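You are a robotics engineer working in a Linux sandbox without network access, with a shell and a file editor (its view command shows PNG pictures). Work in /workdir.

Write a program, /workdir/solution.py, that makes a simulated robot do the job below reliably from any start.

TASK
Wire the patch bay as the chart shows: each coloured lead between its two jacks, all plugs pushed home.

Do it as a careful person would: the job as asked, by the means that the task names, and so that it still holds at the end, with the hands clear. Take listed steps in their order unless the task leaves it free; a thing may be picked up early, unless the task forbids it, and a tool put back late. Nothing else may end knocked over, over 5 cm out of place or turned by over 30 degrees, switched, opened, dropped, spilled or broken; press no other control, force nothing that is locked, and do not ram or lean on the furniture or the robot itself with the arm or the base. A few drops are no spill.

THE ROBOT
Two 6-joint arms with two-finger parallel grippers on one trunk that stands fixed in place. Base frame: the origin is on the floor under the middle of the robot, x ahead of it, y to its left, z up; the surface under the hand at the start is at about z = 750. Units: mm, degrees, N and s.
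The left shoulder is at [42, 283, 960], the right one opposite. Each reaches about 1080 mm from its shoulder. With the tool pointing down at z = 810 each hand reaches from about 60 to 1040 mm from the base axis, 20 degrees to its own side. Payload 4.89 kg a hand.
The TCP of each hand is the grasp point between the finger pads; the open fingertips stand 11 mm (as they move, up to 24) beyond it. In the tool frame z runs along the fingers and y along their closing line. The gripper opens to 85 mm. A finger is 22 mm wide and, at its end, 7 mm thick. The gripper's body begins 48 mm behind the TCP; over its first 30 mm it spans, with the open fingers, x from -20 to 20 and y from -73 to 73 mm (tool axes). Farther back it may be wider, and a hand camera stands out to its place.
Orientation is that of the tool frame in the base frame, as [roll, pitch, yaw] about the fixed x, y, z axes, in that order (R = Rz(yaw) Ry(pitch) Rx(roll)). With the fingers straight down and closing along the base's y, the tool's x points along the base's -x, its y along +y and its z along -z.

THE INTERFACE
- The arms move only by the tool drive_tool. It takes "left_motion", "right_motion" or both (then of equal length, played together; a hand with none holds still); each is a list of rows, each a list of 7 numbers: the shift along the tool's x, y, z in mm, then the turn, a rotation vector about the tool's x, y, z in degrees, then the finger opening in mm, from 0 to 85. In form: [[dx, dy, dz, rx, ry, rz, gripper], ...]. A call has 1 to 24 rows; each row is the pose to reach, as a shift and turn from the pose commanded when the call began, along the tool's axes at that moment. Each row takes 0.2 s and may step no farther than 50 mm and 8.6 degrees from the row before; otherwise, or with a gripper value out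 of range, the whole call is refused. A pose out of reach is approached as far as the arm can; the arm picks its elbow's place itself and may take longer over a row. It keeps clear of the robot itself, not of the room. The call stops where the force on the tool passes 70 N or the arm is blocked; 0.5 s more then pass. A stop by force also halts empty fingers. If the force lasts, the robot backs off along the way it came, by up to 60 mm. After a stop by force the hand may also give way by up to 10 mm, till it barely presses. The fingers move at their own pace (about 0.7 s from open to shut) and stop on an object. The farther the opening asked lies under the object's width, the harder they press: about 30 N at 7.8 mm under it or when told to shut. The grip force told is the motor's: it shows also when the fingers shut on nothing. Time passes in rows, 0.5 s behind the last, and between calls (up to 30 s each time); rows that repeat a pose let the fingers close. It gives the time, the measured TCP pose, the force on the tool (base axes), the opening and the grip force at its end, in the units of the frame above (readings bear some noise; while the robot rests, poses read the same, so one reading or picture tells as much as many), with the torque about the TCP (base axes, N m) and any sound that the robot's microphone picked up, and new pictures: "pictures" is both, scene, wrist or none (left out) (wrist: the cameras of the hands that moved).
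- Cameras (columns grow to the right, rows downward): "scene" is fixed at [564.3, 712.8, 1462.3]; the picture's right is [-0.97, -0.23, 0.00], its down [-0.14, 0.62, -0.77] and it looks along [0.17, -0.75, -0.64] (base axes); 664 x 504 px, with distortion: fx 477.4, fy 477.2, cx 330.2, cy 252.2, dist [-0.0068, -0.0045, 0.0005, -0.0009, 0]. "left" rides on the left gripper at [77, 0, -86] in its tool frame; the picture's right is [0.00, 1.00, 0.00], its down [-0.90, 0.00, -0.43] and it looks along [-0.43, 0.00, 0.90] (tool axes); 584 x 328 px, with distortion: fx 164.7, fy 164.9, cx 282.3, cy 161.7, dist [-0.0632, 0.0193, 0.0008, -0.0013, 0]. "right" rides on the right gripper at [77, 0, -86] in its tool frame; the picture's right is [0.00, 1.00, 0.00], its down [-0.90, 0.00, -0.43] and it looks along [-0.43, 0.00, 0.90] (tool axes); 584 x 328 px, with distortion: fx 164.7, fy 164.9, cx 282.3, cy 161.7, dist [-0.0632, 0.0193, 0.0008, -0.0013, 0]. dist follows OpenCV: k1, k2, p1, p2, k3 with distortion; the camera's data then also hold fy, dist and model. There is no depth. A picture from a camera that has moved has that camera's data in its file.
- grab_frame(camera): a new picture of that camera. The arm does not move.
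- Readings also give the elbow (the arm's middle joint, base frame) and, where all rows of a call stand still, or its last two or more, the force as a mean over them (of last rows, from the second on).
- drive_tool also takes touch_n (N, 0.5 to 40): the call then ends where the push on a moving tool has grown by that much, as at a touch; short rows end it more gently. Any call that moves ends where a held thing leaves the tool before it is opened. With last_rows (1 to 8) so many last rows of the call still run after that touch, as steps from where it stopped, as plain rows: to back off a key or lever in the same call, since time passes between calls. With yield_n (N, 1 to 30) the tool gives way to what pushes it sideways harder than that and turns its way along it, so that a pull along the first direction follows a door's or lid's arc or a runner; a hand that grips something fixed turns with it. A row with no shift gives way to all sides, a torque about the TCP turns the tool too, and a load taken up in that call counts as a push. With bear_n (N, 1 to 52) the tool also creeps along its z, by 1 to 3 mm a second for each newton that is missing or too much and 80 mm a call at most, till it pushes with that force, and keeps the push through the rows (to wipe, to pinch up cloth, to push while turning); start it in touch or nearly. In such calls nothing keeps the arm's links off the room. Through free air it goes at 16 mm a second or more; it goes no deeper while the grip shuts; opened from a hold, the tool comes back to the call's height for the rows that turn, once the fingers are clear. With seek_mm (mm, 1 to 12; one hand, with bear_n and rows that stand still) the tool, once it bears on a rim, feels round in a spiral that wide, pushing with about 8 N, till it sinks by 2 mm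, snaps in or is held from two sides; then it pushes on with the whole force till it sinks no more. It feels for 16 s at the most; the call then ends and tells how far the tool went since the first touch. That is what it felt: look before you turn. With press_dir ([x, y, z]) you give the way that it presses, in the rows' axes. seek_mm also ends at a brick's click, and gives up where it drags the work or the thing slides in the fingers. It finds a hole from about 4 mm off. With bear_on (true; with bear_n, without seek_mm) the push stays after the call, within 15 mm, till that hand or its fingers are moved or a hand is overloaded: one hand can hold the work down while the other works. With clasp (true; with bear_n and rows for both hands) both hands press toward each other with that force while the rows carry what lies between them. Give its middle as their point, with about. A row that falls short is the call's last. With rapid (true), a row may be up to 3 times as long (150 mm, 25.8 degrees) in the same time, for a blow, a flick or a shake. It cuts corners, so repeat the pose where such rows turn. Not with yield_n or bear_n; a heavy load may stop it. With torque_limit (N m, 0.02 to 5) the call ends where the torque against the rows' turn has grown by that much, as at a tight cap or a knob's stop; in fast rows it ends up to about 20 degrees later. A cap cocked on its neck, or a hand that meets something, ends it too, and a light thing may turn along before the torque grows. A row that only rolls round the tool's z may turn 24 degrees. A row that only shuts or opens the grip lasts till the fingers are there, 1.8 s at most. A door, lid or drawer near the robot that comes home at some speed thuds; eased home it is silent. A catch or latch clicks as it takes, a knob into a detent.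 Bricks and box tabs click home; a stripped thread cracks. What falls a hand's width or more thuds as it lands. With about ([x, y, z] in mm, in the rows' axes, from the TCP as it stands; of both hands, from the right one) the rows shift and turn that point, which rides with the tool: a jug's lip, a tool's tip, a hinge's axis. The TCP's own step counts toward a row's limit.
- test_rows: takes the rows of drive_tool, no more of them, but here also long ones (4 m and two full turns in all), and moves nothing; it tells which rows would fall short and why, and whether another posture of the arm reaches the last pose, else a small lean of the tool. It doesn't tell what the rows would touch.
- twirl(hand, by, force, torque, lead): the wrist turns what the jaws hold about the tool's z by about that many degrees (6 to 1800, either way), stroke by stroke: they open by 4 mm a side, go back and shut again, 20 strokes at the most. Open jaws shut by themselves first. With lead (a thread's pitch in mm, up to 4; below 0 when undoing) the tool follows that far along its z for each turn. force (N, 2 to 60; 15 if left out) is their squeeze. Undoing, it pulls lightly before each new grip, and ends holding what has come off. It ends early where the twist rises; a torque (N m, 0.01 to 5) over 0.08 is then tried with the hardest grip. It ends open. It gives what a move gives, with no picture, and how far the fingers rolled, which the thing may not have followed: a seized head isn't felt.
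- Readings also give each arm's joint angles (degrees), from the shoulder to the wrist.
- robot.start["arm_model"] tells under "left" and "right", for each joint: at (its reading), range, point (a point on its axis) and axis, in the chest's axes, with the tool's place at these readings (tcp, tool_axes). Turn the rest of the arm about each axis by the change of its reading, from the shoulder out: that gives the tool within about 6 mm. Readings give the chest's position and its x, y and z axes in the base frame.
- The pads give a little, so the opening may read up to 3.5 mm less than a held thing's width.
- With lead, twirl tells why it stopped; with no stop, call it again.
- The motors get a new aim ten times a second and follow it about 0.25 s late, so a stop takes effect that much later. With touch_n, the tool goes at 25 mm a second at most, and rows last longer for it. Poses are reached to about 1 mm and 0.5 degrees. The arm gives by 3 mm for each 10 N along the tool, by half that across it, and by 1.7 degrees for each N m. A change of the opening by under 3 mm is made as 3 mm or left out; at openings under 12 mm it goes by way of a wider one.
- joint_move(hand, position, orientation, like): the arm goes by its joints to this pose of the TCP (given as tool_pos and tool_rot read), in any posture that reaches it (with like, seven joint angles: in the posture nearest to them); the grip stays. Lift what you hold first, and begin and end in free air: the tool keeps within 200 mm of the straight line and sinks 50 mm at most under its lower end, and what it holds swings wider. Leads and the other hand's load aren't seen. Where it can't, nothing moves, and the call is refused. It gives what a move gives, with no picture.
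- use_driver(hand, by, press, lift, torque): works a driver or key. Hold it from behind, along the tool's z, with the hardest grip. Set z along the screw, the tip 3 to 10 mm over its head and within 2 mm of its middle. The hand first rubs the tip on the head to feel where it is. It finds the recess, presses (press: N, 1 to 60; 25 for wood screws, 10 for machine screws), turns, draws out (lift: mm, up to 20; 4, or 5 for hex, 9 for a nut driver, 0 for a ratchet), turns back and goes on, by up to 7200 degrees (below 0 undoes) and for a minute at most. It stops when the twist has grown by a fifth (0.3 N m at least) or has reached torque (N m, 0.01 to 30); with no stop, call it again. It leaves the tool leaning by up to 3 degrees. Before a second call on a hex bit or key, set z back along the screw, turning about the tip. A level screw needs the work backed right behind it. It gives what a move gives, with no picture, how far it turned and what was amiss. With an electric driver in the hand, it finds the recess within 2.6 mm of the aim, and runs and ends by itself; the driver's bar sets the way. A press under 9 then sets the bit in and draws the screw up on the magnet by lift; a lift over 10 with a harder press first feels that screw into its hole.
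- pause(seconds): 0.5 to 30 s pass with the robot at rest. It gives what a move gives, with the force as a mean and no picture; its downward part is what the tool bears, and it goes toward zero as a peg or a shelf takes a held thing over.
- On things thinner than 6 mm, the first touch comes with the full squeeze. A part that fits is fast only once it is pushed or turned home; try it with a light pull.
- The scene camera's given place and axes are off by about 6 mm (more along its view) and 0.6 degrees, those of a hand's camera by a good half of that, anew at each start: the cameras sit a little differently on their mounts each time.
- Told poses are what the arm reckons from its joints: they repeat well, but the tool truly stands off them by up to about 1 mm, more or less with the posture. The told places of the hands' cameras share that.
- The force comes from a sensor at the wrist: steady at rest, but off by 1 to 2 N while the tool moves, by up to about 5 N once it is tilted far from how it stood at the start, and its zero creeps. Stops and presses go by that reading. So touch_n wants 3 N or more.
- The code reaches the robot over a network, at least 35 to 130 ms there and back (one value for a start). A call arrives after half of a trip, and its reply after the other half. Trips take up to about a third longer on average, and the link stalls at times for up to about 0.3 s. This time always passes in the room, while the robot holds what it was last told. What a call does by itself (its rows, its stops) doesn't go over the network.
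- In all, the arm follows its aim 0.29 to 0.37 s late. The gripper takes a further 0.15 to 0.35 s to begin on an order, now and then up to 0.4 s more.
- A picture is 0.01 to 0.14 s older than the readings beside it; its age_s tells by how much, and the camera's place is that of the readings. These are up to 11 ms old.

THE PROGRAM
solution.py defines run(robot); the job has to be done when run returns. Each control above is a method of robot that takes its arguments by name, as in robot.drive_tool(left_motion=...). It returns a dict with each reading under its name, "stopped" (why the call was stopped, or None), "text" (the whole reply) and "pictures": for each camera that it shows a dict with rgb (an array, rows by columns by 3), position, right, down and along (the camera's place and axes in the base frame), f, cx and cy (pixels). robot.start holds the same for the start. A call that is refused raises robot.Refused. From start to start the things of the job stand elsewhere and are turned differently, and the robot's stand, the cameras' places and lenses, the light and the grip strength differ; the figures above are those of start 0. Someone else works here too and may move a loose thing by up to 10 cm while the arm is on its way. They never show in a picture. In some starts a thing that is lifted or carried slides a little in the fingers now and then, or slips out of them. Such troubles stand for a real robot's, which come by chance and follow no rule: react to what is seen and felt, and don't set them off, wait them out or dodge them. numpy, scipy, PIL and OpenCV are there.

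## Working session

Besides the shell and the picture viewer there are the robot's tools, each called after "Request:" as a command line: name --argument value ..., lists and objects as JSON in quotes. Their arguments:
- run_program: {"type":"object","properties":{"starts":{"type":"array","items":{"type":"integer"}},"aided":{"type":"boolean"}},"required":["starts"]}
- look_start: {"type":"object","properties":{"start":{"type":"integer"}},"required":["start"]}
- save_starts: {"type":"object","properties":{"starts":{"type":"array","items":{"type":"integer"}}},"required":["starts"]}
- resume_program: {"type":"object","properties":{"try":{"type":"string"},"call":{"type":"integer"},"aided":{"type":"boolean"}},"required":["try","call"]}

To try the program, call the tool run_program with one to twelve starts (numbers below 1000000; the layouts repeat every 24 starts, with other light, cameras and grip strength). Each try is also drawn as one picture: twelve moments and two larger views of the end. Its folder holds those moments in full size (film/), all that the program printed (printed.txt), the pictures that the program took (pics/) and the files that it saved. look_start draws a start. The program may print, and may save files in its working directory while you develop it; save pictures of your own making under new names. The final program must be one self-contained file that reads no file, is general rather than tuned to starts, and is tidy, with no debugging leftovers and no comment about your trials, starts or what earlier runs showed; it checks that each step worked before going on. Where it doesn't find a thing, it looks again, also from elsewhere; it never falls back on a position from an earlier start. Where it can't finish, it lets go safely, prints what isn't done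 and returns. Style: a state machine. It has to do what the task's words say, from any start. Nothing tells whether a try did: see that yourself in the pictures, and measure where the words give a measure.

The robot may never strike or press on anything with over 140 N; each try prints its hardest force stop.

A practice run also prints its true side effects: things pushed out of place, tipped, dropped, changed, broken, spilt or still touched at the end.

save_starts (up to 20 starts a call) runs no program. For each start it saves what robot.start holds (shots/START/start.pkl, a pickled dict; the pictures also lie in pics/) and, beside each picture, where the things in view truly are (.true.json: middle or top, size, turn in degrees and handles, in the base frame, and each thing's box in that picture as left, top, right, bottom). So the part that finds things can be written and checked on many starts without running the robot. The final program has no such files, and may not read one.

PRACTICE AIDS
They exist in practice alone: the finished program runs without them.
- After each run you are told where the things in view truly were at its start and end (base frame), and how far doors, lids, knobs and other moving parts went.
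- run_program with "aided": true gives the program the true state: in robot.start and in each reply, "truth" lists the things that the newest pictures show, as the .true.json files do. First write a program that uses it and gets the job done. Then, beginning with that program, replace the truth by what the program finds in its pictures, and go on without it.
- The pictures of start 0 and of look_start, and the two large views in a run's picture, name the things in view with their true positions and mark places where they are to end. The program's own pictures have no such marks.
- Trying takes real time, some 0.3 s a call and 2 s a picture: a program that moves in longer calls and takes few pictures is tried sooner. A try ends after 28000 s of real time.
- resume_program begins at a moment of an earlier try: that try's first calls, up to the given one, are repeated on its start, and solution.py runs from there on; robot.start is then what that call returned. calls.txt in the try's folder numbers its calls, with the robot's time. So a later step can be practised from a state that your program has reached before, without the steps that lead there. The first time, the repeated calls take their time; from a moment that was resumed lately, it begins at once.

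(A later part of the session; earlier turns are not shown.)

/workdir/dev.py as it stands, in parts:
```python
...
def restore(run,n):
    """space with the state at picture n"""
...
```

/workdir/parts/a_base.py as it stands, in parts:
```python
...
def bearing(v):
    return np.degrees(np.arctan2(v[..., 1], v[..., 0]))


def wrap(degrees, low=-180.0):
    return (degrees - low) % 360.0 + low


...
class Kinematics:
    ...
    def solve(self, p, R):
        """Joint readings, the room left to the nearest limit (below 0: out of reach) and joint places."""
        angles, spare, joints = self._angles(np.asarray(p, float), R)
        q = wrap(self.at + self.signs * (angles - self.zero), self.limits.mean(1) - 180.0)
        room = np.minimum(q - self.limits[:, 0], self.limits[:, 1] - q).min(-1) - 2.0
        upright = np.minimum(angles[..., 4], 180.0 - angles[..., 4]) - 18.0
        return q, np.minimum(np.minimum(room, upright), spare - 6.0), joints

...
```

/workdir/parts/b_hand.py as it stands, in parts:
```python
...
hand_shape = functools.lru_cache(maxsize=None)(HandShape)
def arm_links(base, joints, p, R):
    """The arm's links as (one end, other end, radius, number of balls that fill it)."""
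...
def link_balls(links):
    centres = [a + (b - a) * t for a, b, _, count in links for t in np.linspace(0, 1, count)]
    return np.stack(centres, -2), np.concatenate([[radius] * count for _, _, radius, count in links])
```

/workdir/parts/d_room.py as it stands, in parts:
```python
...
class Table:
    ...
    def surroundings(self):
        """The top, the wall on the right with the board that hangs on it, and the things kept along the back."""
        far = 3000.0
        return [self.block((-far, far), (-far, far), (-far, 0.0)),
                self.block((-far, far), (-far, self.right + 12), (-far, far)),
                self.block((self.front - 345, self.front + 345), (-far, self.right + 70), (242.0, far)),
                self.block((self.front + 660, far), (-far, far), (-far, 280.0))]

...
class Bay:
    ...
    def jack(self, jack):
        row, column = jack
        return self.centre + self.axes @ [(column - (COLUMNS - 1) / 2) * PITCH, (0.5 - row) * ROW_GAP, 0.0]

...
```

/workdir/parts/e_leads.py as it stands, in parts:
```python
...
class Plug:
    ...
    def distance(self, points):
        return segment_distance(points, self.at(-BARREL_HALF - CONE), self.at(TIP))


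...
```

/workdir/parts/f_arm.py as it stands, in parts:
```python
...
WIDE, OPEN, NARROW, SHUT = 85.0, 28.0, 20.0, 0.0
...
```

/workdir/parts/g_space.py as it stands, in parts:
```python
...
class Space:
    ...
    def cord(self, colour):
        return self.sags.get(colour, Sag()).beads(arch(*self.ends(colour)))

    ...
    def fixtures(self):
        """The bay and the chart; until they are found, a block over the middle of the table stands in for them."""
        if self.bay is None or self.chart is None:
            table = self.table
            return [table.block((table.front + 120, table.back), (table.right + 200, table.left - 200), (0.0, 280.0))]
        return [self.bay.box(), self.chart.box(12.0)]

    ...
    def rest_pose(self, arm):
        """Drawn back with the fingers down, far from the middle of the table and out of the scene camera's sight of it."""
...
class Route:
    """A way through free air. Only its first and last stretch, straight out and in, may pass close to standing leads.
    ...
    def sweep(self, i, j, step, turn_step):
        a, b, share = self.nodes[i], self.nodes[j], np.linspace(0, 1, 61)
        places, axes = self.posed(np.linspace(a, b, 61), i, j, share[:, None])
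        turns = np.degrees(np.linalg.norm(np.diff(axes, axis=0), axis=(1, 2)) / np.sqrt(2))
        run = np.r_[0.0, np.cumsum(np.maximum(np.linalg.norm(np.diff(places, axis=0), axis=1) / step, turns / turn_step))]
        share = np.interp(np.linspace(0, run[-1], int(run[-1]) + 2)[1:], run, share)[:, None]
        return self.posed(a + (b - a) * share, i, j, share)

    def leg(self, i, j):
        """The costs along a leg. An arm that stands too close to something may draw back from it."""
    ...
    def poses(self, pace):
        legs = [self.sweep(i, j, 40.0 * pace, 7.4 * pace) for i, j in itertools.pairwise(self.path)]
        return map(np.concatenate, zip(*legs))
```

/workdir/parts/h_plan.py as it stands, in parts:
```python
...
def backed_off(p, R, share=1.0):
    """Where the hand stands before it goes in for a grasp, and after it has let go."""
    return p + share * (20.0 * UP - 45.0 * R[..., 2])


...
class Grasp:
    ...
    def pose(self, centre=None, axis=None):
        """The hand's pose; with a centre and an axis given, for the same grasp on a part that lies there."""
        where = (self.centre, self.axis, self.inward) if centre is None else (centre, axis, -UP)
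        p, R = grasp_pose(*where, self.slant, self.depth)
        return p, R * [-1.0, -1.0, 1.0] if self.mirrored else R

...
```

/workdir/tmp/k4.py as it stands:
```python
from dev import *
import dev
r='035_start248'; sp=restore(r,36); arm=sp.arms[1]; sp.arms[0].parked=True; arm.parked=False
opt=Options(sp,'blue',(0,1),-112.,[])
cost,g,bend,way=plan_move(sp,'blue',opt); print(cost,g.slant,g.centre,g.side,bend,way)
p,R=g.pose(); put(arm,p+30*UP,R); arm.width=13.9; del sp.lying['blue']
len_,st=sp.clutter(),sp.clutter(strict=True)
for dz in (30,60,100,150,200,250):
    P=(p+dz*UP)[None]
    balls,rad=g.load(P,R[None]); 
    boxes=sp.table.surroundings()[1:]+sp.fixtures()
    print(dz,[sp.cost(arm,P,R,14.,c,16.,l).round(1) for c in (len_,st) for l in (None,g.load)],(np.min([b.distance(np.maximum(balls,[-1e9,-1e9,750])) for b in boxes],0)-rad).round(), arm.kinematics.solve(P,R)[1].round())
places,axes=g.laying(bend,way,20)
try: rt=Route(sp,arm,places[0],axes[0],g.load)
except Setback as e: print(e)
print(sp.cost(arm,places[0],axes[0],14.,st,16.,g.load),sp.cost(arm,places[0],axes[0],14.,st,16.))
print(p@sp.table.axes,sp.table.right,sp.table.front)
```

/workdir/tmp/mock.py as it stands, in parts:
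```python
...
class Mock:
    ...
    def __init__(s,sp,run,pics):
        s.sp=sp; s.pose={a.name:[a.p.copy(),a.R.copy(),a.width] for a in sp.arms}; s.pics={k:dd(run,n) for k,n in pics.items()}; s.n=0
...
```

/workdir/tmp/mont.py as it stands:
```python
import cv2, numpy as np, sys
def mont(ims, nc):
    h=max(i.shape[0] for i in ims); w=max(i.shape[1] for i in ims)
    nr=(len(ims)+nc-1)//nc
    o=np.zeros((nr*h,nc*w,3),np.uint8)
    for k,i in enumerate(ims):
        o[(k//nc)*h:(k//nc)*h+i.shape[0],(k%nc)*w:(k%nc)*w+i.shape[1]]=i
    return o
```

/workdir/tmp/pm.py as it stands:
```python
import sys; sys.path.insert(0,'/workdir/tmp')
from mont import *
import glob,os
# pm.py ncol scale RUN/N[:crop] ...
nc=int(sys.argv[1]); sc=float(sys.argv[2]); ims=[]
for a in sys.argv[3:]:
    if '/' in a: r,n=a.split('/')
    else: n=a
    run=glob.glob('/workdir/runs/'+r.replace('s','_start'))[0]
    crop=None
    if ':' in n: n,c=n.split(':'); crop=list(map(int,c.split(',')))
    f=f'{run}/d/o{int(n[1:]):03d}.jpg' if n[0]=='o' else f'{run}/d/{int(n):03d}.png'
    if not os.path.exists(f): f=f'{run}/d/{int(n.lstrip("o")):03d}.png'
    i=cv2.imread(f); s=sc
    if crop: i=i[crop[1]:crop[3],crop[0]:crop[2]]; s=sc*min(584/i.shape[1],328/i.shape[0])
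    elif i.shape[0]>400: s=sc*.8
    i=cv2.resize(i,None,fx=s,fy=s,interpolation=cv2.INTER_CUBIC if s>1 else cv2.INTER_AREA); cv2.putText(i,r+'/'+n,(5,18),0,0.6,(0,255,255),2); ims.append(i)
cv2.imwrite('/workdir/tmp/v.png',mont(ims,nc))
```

```bash
cd /workdir && cat >> tmp/k4.py <<'EOF'
boxes=sp.table.surroundings()[1:]+sp.fixtures()
def who(P):
    _,room,j=arm.kinematics.solve(P[None],R[None]); balls,rad=link_balls(arm_links(arm.kinematics.base,j,P[None],R[None]))
    d=np.array([b.distance(balls[0])-rad for b in boxes]); k=np.unravel_index(d.argmin(),d.shape); return k,d.min().round(1),(balls[0,k[1]]@sp.table.axes).round()
for sh in ([0,0,0],[0,0,30],[0,0,60],[0,30,30],[0,70,30],[0,70,80],[-50,0,30],[50,0,30],[0,150,30],[0,150,80],[0,240,140]):
    P=p+sp.table.axes@sh; print(sh,who(P),sp.cost(arm,P,R,14.,len_,16.,g.load).round(1))
print(who(backed_off(p,R)), (R[:,2]@sp.table.axes).round(2))
rt=Route.__new__(Route)
try: rt.__init__(sp,arm,places[0],axes[0],g.load)
except Setback: pass
for k in range(2,11):
    P,_=arm.kinematics.pose(rt.nodes[k]); print(k,((P-arm.p)@sp.table.axes).round(),rt.leg(0,k).round()[:10])
EOF
./py tmp/k4.py | tail -22
```

```text
[ 936.49890258 -508.89112053  775.03298845] -655.0562226544758 567.665221748026
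[0, 0, 0] ((1, 12), 8.6, array([ 580., -527.,  989.])) 11.4
[0, 0, 30] ((1, 13), 4.6, array([ 615., -533.,  975.])) 1021.4
[0, 0, 60] ((1, 13), 2.5, array([ 611., -533., 1002.])) 1042.1
[0, 30, 30] ((1, 13), 26.7, array([ 619., -510.,  976.])) 0.9
[0, 70, 30] ((1, 13), 57.1, array([ 625., -479.,  976.])) 2.0
[0, 70, 80] ((1, 16), 51.3, array([ 704., -496.,  948.])) 2.0
[-50, 0, 30] ((1, 13), 3.1, array([ 572., -533.,  983.])) 1035.7
[50, 0, 30] ((1, 13), 8.1, array([ 657., -534.,  965.])) 6.1
[0, 150, 30] ((3, 20), 38.3, array([ 691., -262.,  880.])) 0.3
[0, 150, 80] ((3, 20), 85.3, array([ 691., -262.,  930.])) 0.3
[0, 240, 140] ((3, 20), 152.0, array([ 688., -184.,  995.])) 4.3
((1, 13), 16.9, array([ 592., -518.,  998.])) [ 0.62 -0.42 -0.67]
2 [ -0. 150. 260.] [6. 3. 3. 2. 2. 2. 2. 2. 2. 1.]
3 [ -0.  70. 260.] [   7.    6.    8.    8. 1072. 1057. 1018.    6.    4.    3.]
4 [-92.  63. 260.] [   7.    6.    7. 1062. 1097. 1073. 1038.    8.    5.    4.]
5 [-148.  100.  260.] [7. 5. 6. 6. 7. 5. 3. 2. 0. 0.]
6 [ -0. 150. 190.] [5. 2. 1. 1. 2. 2. 2. 1. 1. 0.]
7 [-92.  63. 190.] [   6.    6.    7.    7.    7. 1016.    5.    3.    2.    1.]
8 [-148.  100.  190.] [6. 4. 4. 4. 3. 2. 1. 0. 0. 0.]
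9 [ -0. 150.  50.] [3. 1. 2. 2. 1. 0. 0. 0. 0.]
10 [ -0. 150. 110.] [4. 1. 2. 2. 2. 2. 1. 0. 0. 0.]
```

```bash
cd /workdir && cat >> tmp/k4.py <<'EOF'
print('q0',rt.nodes[0].round(),'q1',rt.nodes[1].round(),len(rt.nodes)); print(arm.kinematics.limits)
for i,j in ((0,1),(6,1),(6,11),(6,12),(2,13),(11,1),(12,1)):
    pl,ax=rt.sweep(i,j,18.,6.); q,room,_=arm.kinematics.solve(pl,ax)
    print(i,j,rt.leg(i,j).round().astype(int).tolist()); print('   room',room.round().astype(int).tolist())
EOF
./py tmp/k4.py | tail -22
```

```text
10 [ -0. 150. 110.] [4. 1. 2. 2. 2. 2. 1. 0. 0. 0.]
q0 [ -10.   60.   75.  180.  108. -163.] q1 [ 20.  32.  84. 137.  46. 118.] 118
[[-170.  170.]
 [ -95.  112.]
 [   2.  164.]
 [ -66.  273.]
 [-170.  170.]
 [-175.  175.]]
0 1 [1, 2, 2, 1, 0, 0, 0, 0, 2, 4, 6, 9, 1078, 1205, 1435, 1652, 1852, 2031, 2187, 2319, 2426, 2509, 2568, 2601, 2609, 2592, 2551, 2484, 2393, 2277, 2136, 1972, 1783, 1571, 1337, 1094, 4, 4, 4, 4, 4, 0, 0, 0, 0, 0, 0]
   room [14, 18, 22, 27, 32, 34, 31, 29, 27, 25, 24, 24, 3, -20, -43, -65, -85, -103, -118, -132, -142, -151, -157, -160, -161, -159, -155, -148, -139, -127, -113, -97, -78, -57, -33, -9, 15, 29, 27, 26, 25, 24, 24, 24, 25, 26, 28]
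6 1 [0, 3, 4, 4, 4, 4, 4, 7, 2033, 2188, 2416, 2634, 2837, 3021, 3183, 3323, 3441, 3535, 3606, 3654, 3678, 3679, 3657, 3611, 3542, 3451, 3336, 3199, 3040, 2858, 2654, 2429, 2184, 5, 4, 4, 1, 0, 0, 0, 0, 0]
   room [24, 30, 35, 31, 28, 26, 25, 24, 5, -19, -41, -63, -84, -102, -118, -132, -144, -153, -160, -165, -168, -168, -165, -161, -154, -145, -133, -120, -104, -86, -65, -43, -18, 8, 29, 27, 25, 24, 24, 25, 26, 28]
6 11 [3, 5, 2097, 2271, 2378, 2385, 2391, 3397, 3469, 2025, 2212, 2388, 2548, 2691, 2814, 2917, 2999, 3060, 3100, 3118, 3116, 3092, 3046, 2980, 2892, 2783, 2654, 2505, 2335, 2146, 2356, 2378, 2334, 2285, 2231, 2122, 4, 0, 0, 0]
   room [26, 34, 32, 29, 26, 25, 24, 24, 17, -2, -21, -39, -55, -69, -81, -91, -100, -106, -110, -112, -111, -109, -104, -98, -89, -78, -65, -50, -33, -14, 6, 29, 37, 33, 31, 28, 26, 25, 24, 24]
6 12 [3, 6, 2179, 2330, 2364, 2370, 2375, 3391, 3463, 2191, 2393, 2580, 2751, 2902, 3033, 3142, 3228, 3293, 3335, 3355, 3352, 3327, 3279, 3210, 3118, 3004, 2869, 2712, 2535, 2336, 2117, 2372, 2329, 2281, 2155, 5, 0, 0, 0, 0]
   room [26, 33, 32, 29, 26, 25, 24, 23, 2, -19, -39, -58, -75, -90, -103, -114, -123, -129, -133, -135, -135, -132, -128, -121, -112, -100, -87, -71, -53, -33, -11, 12, 34, 31, 29, 26, 25, 24, 24, 25]
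2 13 [0, 2, 2086, 2123, 2158, 2188, 2214, 2239, 2115, 2335, 2551, 2752, 2937, 3104, 3249, 3372, 3473, 3552, 3608, 3641, 3652, 3640, 3606, 3549, 3470, 3368, 3245, 3099, 2932, 2743, 2533, 2303, 2053, 2173, 2144, 2025, 1, 0, 0, 0, 0]
   room [25, 31, 34, 30, 28, 25, 24, 11, -11, -33, -55, -75, -94, -110, -125, -137, -147, -155, -161, -164, -165, -164, -160, -155, -147, -137, -124, -110, -93, -74, -53, -30, -5, 22, 29, 27, 25, 24, 24, 25, 26]
11 1 [0, 0, 0, 0, 0, 0, 0, 0, 0, 0, 0]
   room [24, 24, 25, 25, 25, 26, 26, 26, 27, 27, 28]
12 1 [0, 0, 0, 0, 0, 0, 0]
   room [25, 26, 26, 26, 27, 27, 28]
```

```bash
cd /workdir && for s in 250 251 258; do grep -B5 -A4 -m1 "tug" runs/035_start$s/log.txt | cut -c1-200; echo; done; grep -n "STATE\|SETBACK\|placed\|second plan\|remedy\|landing\|dropped" runs/035_start255/log.txt | sed -n 8,75p | cut -c1-200
```

```text
[1837.1 c765 p151]       seat [ -0.1   0.3 -30. ] F [ 0.6 -1.5 15.2] 
[1838.1 c766 p151]       seat [ -0.2   0.4 -30. ] F [-1.1 -0.3 18.1] 
[1839.2 c767 p151]       seat [ -0.1   0.3 -29.9] F [ 0.1 -0.7 11.9] 
[1844.5 c770 p152] STATE choose_lead purple
[1844.5 c770 p152]     route  right [0, 4, 1] [(9.1, 2.0), (1.7, 0.1)]
[1851.0 c772 p152]     tug stopped in row 6 (ri [-0.4  0.  -2. ] [ 0.   0.3 -0. ] [ 882. -258.  877.] 4
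[1851.0 c772 p152] SETBACK a cord holds the hand back
[1851.0 c772 p152] STATE shake_off purple
[1854.1 c774 p152] STATE choose_lead purple
[1854.1 c774 p152]     route  right [0, 4, 1] [(5.5, 1.6), (1.7, 0.1)]

[2452.1 c970 p186]       seat [ -0.3  -0.5 -29.8] F [ 0.6 -0.7 11.8] 
[2453.3 c971 p186]       seat [ -0.5  -0.4 -29.8] F [ 1.7 -1.7 16.9] 
[2454.4 c972 p186]       seat [ -0.5  -0.5 -29.8] F [-2.2  1.5 10.1] 
[2460.1 c975 p187] STATE choose_lead orange
[2460.1 c975 p187]     route  right [0, 4, 1] [(49.4, 15.5), (1.7, 0.1)]
[2466.9 c977 p187]     tug stopped in row 6 (ri [-0.  -0.5 -1.8] [ 0.9 -0.  -0.5] [ 928. -248.  882.] 4
[2473.4 c979 p187]     tug stopped in row 6 (ri [ 0.2 -0.6 -0.5] [-0.2  0.1 -0.4] [ 928. -249.  882.] 4
[2480.0 c981 p187]     tug stopped in row 6 (ri [ 0.1 -0.3 -0.9] [ 0.4  0.1 -0.2] [ 928. -248.  881.] 4
[2486.8 c983 p187]     tug stopped in row 6 (ri [-0.1 -1.   1. ] [ 0.5 -0.5  0. ] [ 934. -245.  901.] 5
[2514.0 c988 p188]    fixtures: chart [1109.  -56.  750.] -77.6 0.677

[1973.0 c858 p163]       seat [  1.2  -0.6 -29.8] F [ 1.4 -0.2 13.9] 
[1974.1 c859 p163]       seat [  1.1  -0.6 -29.9] F [-1.8 -0.6 17.1] 
[1975.1 c860 p163]       seat [  1.4  -0.7 -29.9] F [ 0.4  0.8 10.2] 
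[1980.3 c863 p164] STATE choose_lead orange
[1980.3 c863 p164]     route  right [0, 6, 11, 1] [(31.4, 12.2), (1.6, 0.1), (0.3, 0.1)]
[1986.7 c865 p164]     tug stopped in row 6 (ri [-1.2 -0.9 -1.7] [-1.1 -0.2 -0.5] [ 880. -314.  884.] 4
[1992.9 c867 p164]     tug stopped in row 6 (ri [-1.5  0.1 -1.1] [-0.6 -0.7 -0.1] [ 879. -315.  884.] 4
[1999.1 c869 p164]     tug stopped in row 6 (ri [-0.4 -0.2 -0.7] [0.  0.  0.1] [ 880. -314.  883.] 4
[2005.4 c871 p164]     tug stopped in row 6 (ri [-0.8 -0.2 -0.8] [-0.8 -0.1 -0.4] [ 880. -315.  884.] 4
[2032.4 c876 p165]    fixtures: chart [1014. -144.  750.] -83.8 0.745

74:[ 139.9 c57 p23] STATE hover red
76:[ 142.6 c58 p23] STATE land_second red
80:[ 144.2 c61 p25]    landing [-16. -41.   0.] None True 0
83:[ 150.2 c64 p26] STATE seat_plug red
109:[ 185.6 c93 p27] STATE choose_lead red
113:[ 205.3 c97 p28] STATE stow_second red
127:[ 222.8 c104 p31]    placed red [ -7. -47.  26.] tip [-18. -40.  -2.] tilt 16 cost 29 fault 4
128:[ 222.8 c104 p31]    remedy gain 25.6 effort 0.5 left 35.0 0.0 0.0 [-175, -175]
129:[ 222.8 c104 p31] STATE shift_second red
133:[ 247.9 c115 p33] STATE choose_lead red
137:[ 269.6 c120 p34] STATE stow_second red
151:[ 288.6 c128 p37]    placed red [ -8. -43.  25.] tip [-23. -39.  -2.] tilt 20 cost 8 fault 0
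152:[ 288.6 c128 p37] STATE choose_lead red
156:[ 295.1 c130 p38] STATE find_lead blue
163:[ 306.6 c136 p41] STATE plan_lead blue
166:[ 306.6 c136 p41] STATE move_lead blue
171:[ 355.6 c151 p43] STATE find_lead blue
178:[ 363.4 c157 p46] STATE plan_lead blue
180:[ 363.4 c157 p46] STATE take_first blue
184:[ 382.0 c165 p47] STATE bring_first blue
190:[ 411.1 c171 p49] STATE hover blue
191:[ 411.1 c171 p49]    landing plan (1, 1) 2.7 -15
193:[ 413.7 c172 p49] STATE land_second blue
197:[ 415.3 c175 p51]    landing [  0. -64.   0.] (1, 1) True 0
200:[ 455.9 c184 p52]    dropped in 0.97 0.83
201:[ 455.9 c184 p52] STATE seat_plug blue
227:[ 494.9 c217 p53] STATE choose_lead blue
231:[ 516.2 c221 p54] STATE take_second blue
246:[ 531.3 c227 p57]    placed blue [ -1. -63.  20.] tip [ -1. -64. -10.] tilt 2 cost 512 fault 0
247:[ 531.3 c227 p57]    remedy gain -2.4 effort 4.7 right 35.0 0.0 0.0 [-10, -10]
248:[ 531.3 c227 p57] STATE bring_second blue
249:[ 531.3 c227 p57]   second plan 512.2 left 35.0 0.0 28.0 leans [-85, -85, -85, -85] [[0, -64], [-20, -80], [-40, -80], [-40, -64]]
250:[ 531.3 c227 p57] SETBACK the loose plug cannot be brought to its jack
251:[ 531.3 c227 p57] STATE recover blue
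252:[ 531.3 c227 p57] STATE choose_lead blue
256:[ 542.6 c230 p58] STATE take_second blue
271:[ 557.3 c237 p61]    placed blue [ -1. -63.  19.] tip [ -0. -64. -11.] tilt 1 cost 13 fault 0
272:[ 557.3 c237 p61]    remedy gain 4.4 effort 4.5 left 35.0 0.0 0.0 [-25, -25, -25]
273:[ 557.3 c237 p61] STATE bring_second blue
274:[ 557.3 c237 p61]   second plan 7.3 left 35.0 0.0 28.0 leans [-85, -85, -85, -85] [[0, -64], [-20, -80], [-40, -80], [-40, -64]]
280:[ 581.1 c248 p63] STATE seat_plug blue
307:[ 619.0 c280 p64] STATE choose_lead blue
311:[ 641.3 c285 p65] STATE take_second red
325:[ 659.2 c292 p68]    placed red [ -7. -44.  26.] tip [-25. -42.  -1.] tilt 23 cost 14 fault 0
326:[ 659.2 c292 p68]    remedy gain 11.6 effort 11.3 left 28.0 0.0 10.0 [-175]
327:[ 659.2 c292 p68] STATE shift_second red
331:[ 682.6 c302 p70] STATE choose_lead red
335:[ 703.2 c307 p71] STATE take_second red
353:[ 719.3 c315 p75]    placed red [ -9. -44.  28.] tip [-25. -41.   1.] tilt 21 cost 9 fault 0
354:[ 719.3 c315 p75]    remedy gain 6.4 effort 6.3 left 45.0 0.0 3.8 [170]
355:[ 719.3 c315 p75] STATE shift_second red
360:[ 749.8 c327 p77] STATE choose_lead red
364:[ 771.7 c332 p78] STATE take_second red
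377:[ 783.0 c338 p81]    placed red [-11. -44.  29.] tip [-21. -39.   0.] tilt 15 cost 9 fault 0
378:[ 783.0 c338 p81] STATE bring_second red
379:[ 783.0 c338 p81]   second plan 8.6 left 45.0 3.0 28.0 leans [170, 170, -175, -175, -175, -160, -145, -130, -115, -100, -85, -85, -85] [[-20, -48], [-40, -64], [-40, -64], [-20, -80], [0, -96], [0
385:[ 820.6 c353 p83] STATE seat_plug red
415:[ 858.8 c386 p83] SETBACK stopped in row 2 (left hand): the held thing left the tool; the commanded pose is now the measured one
416:[ 858.8 c386 p83] STATE recover red
417:[ 864.0 c388 p83] STATE choose_lead red
430:[ 901.6 c398 p87] STATE take_second red
445:[ 918.1 c405 p90]    placed red [ 38. -62.  18.] tip [ 40. -63. -12.] tilt 2 cost 7 fault 0
446:[ 918.1 c405 p90] STATE bring_second red
447:[ 918.1 c405 p90]   second plan 0.7 left 35.0 0.0 28.0 leans [-25] [[40, -64]]
453:[ 934.8 c415 p92] STATE seat_plug red
479:[ 974.4 c448 p93] STATE choose_lead red
483:[1002.3 c453 p94] STATE find_lead yellow
490:[1018.4 c460 p97] STATE plan_lead yellow
```

```bash
cd /workdir && cat > tmp/k5.py <<'EOF'
from dev import *
import dev; dev.note=lambda *a:None
for r,n,stop in (('035_start250',152,[882,-258,877]),('035_start251',187,[928,-248,882]),('035_start258',164,[880,-314,884])):
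    sp=restore(r,n); arm=sp.arms[1]; arm.width=20.
    print(r,'at',arm.p.round(),'z',arm.R[:,2].round(2),'q',arm.q.round(),'stop',stop,'bay rel',((arm.p-sp.bay.jack((0,7)))@sp.bay.axes).round(),((stop-sp.bay.jack((0,7)))@sp.bay.axes).round(), 'lean',wrap(bearing(-arm.R[:,2])-sp.bay.yaw).round(), 'seated',{j:c for j,c in sp.seated.items() if j[1]>4})
    rt=Route(sp,arm,*sp.rest_pose(arm),None); pl,ax=rt.poses(.55); print(rt.path)
    sh=hand_shape(NARROW); boxes=sp.table.surroundings()[1:]+sp.fixtures()
    for p,R in [(arm.p,arm.R)]+list(zip(pl,ax))[:8]:
        q,room,j=arm.kinematics.solve(p[None],R[None]); balls,rad=link_balls(arm_links(arm.kinematics.base,j,p[None],R[None]))
        d=np.array([b.distance(balls[0])-rad for b in boxes])
        print(p.round(),q[0].round(),'wall',d.min().round(),{c:float((sh.distance((sp.cord(c)[:,:3]-p)@R)).min().round()) for c in set(sp.seated.values()) if c in('purple','orange','white','green')})
EOF
./py tmp/k5.py; python3 tmp/pm.py 3 1.0 035s250/152 035s251/187 035s258/164 035s250/153 035s251/188 035s258/165
```

```text
035_start250 at [ 882. -257.  878.] z [ 0.18  0.68 -0.71] q [-10.  50.  69. 124.  45. -83.] stop [882, -258, 877] bay rel [  6. -20.  76.] [  7. -21.  75.] lean -23.0 seated {(0, 6): 'purple'}
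[0, 4, 1]
[ 882. -257.  878.] [-10.  50.  69. 124.  45. -83.] wall 18.0 {'purple': 25.0, 'green': 99.0, 'white': 99.0}
[ 887. -252.  898.] [-10.  49.  68. 122.  45. -82.] wall 22.0 {'purple': 21.0, 'green': 99.0, 'white': 99.0}
[ 891. -247.  918.] [ -9.  49.  66. 120.  45. -82.] wall 26.0 {'purple': 15.0, 'green': 99.0, 'white': 99.0}
[ 894. -242.  938.] [ -9.  48.  64. 118.  45. -81.] wall 30.0 {'purple': 9.0, 'green': 99.0, 'white': 99.0}
[ 896. -237.  958.] [ -8.  47.  62. 116.  46. -81.] wall 35.0 {'purple': 9.0, 'green': 99.0, 'white': 99.0}
[ 897. -232.  978.] [ -8.  46.  61. 114.  46. -80.] wall 39.0 {'purple': 15.0, 'green': 99.0, 'white': 99.0}
[ 898. -226.  998.] [ -8.  46.  59. 112.  46. -80.] wall 44.0 {'purple': 24.0, 'green': 99.0, 'white': 99.0}
[ 898. -221. 1018.] [ -7.  45.  57. 110.  46. -79.] wall 48.0 {'purple': 37.0, 'green': 99.0, 'white': 99.0}
[ 897. -215. 1039.] [ -7.  44.  55. 108.  46. -78.] wall 53.0 {'purple': 99.0, 'green': 99.0, 'white': 99.0}
035_start251 at [ 928. -248.  882.] z [ 0.29  0.5  -0.82] q [ -6.  53.  63. 131.  58. -62.] stop [928, -248, 882] bay rel [ 27. -33.  80.] [ 27. -33.  80.] lean -49.0 seated {(0, 6): 'purple', (0, 7): 'orange'}
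[0, 4, 1]
[ 928. -248.  882.] [ -6.  53.  63. 131.  58. -62.] wall 9.0 {'purple': 48.0, 'green': 99.0, 'orange': 19.0, 'white': 99.0}
[ 934. -243.  902.] [ -6.  52.  60. 129.  59. -61.] wall 14.0 {'purple': 40.0, 'green': 99.0, 'orange': 14.0, 'white': 99.0}
[ 938. -238.  922.] [ -5.  52.  58. 126.  59. -61.] wall 18.0 {'purple': 34.0, 'green': 99.0, 'orange': 5.0, 'white': 99.0}
[ 941. -233.  942.] [ -5.  51.  56. 124.  59. -60.] wall 22.0 {'purple': 30.0, 'green': 99.0, 'orange': -1.0, 'white': 99.0}
[ 944. -227.  962.] [ -4.  51.  53. 122.  59. -60.] wall 27.0 {'purple': 29.0, 'green': 99.0, 'orange': 2.0, 'white': 99.0}
[ 945. -222.  982.] [ -4.  51.  51. 119.  59. -59.] wall 32.0 {'purple': 30.0, 'green': 99.0, 'orange': 6.0, 'white': 99.0}
[ 946. -217. 1002.] [ -4.  50.  49. 117.  59. -59.] wall 36.0 {'purple': 36.0, 'green': 99.0, 'orange': 18.0, 'white': 99.0}
[ 946. -211. 1022.] [ -3.  50.  47. 114.  59. -58.] wall 41.0 {'purple': 44.0, 'green': 99.0, 'orange': 36.0, 'white': 99.0}
[ 945. -206. 1043.] [ -3.  49.  44. 112.  59. -58.] wall 46.0 {'purple': 99.0, 'green': 99.0, 'orange': 99.0, 'white': 99.0}
035_start258 at [ 880. -314.  884.] z [ 0.29  0.5  -0.82] q [-11.  45.  75. 133.  57. -68.] stop [880, -314, 884] bay rel [ 31. -31.  82.] [ 31. -31.  82.] lean -43.0 seated {(0, 6): 'purple', (0, 7): 'orange'}
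[0, 6, 11, 1]
[ 880. -314.  884.] [-11.  45.  75. 133.  57. -68.] wall 15.0 {'purple': 99.0, 'green': 99.0, 'orange': 21.0, 'white': 99.0}
[ 885. -309.  904.] [-11.  45.  73. 130.  57. -67.] wall 19.0 {'purple': 44.0, 'green': 99.0, 'orange': 14.0, 'white': 99.0}
[ 889. -305.  924.] [-11.  44.  71. 128.  57. -67.] wall 23.0 {'purple': 37.0, 'green': 99.0, 'orange': 8.0, 'white': 99.0}
[ 892. -299.  944.] [-10.  43.  69. 126.  57. -66.] wall 27.0 {'purple': 33.0, 'green': 99.0, 'orange': -0.0, 'white': 99.0}
[ 894. -294.  964.] [-10.  43.  67. 124.  58. -66.] wall 31.0 {'purple': 29.0, 'green': 99.0, 'orange': 2.0, 'white': 99.0}
[ 896. -289.  984.] [ -9.  42.  66. 121.  58. -65.] wall 36.0 {'purple': 30.0, 'green': 99.0, 'orange': 7.0, 'white': 99.0}
[ 896. -284. 1004.] [ -9.  41.  64. 119.  58. -65.] wall 40.0 {'purple': 37.0, 'green': 99.0, 'orange': 19.0, 'white': 99.0}
[ 896. -278. 1025.] [ -8.  41.  62. 117.  58. -64.] wall 45.0 {'purple': 99.0, 'green': 99.0, 'orange': 38.0, 'white': 99.0}
[ 895. -273. 1045.] [ -8.  40.  60. 115.  58. -64.] wall 49.0 {'purple': 99.0, 'green': 99.0, 'orange': 99.0, 'white': 99.0}
```

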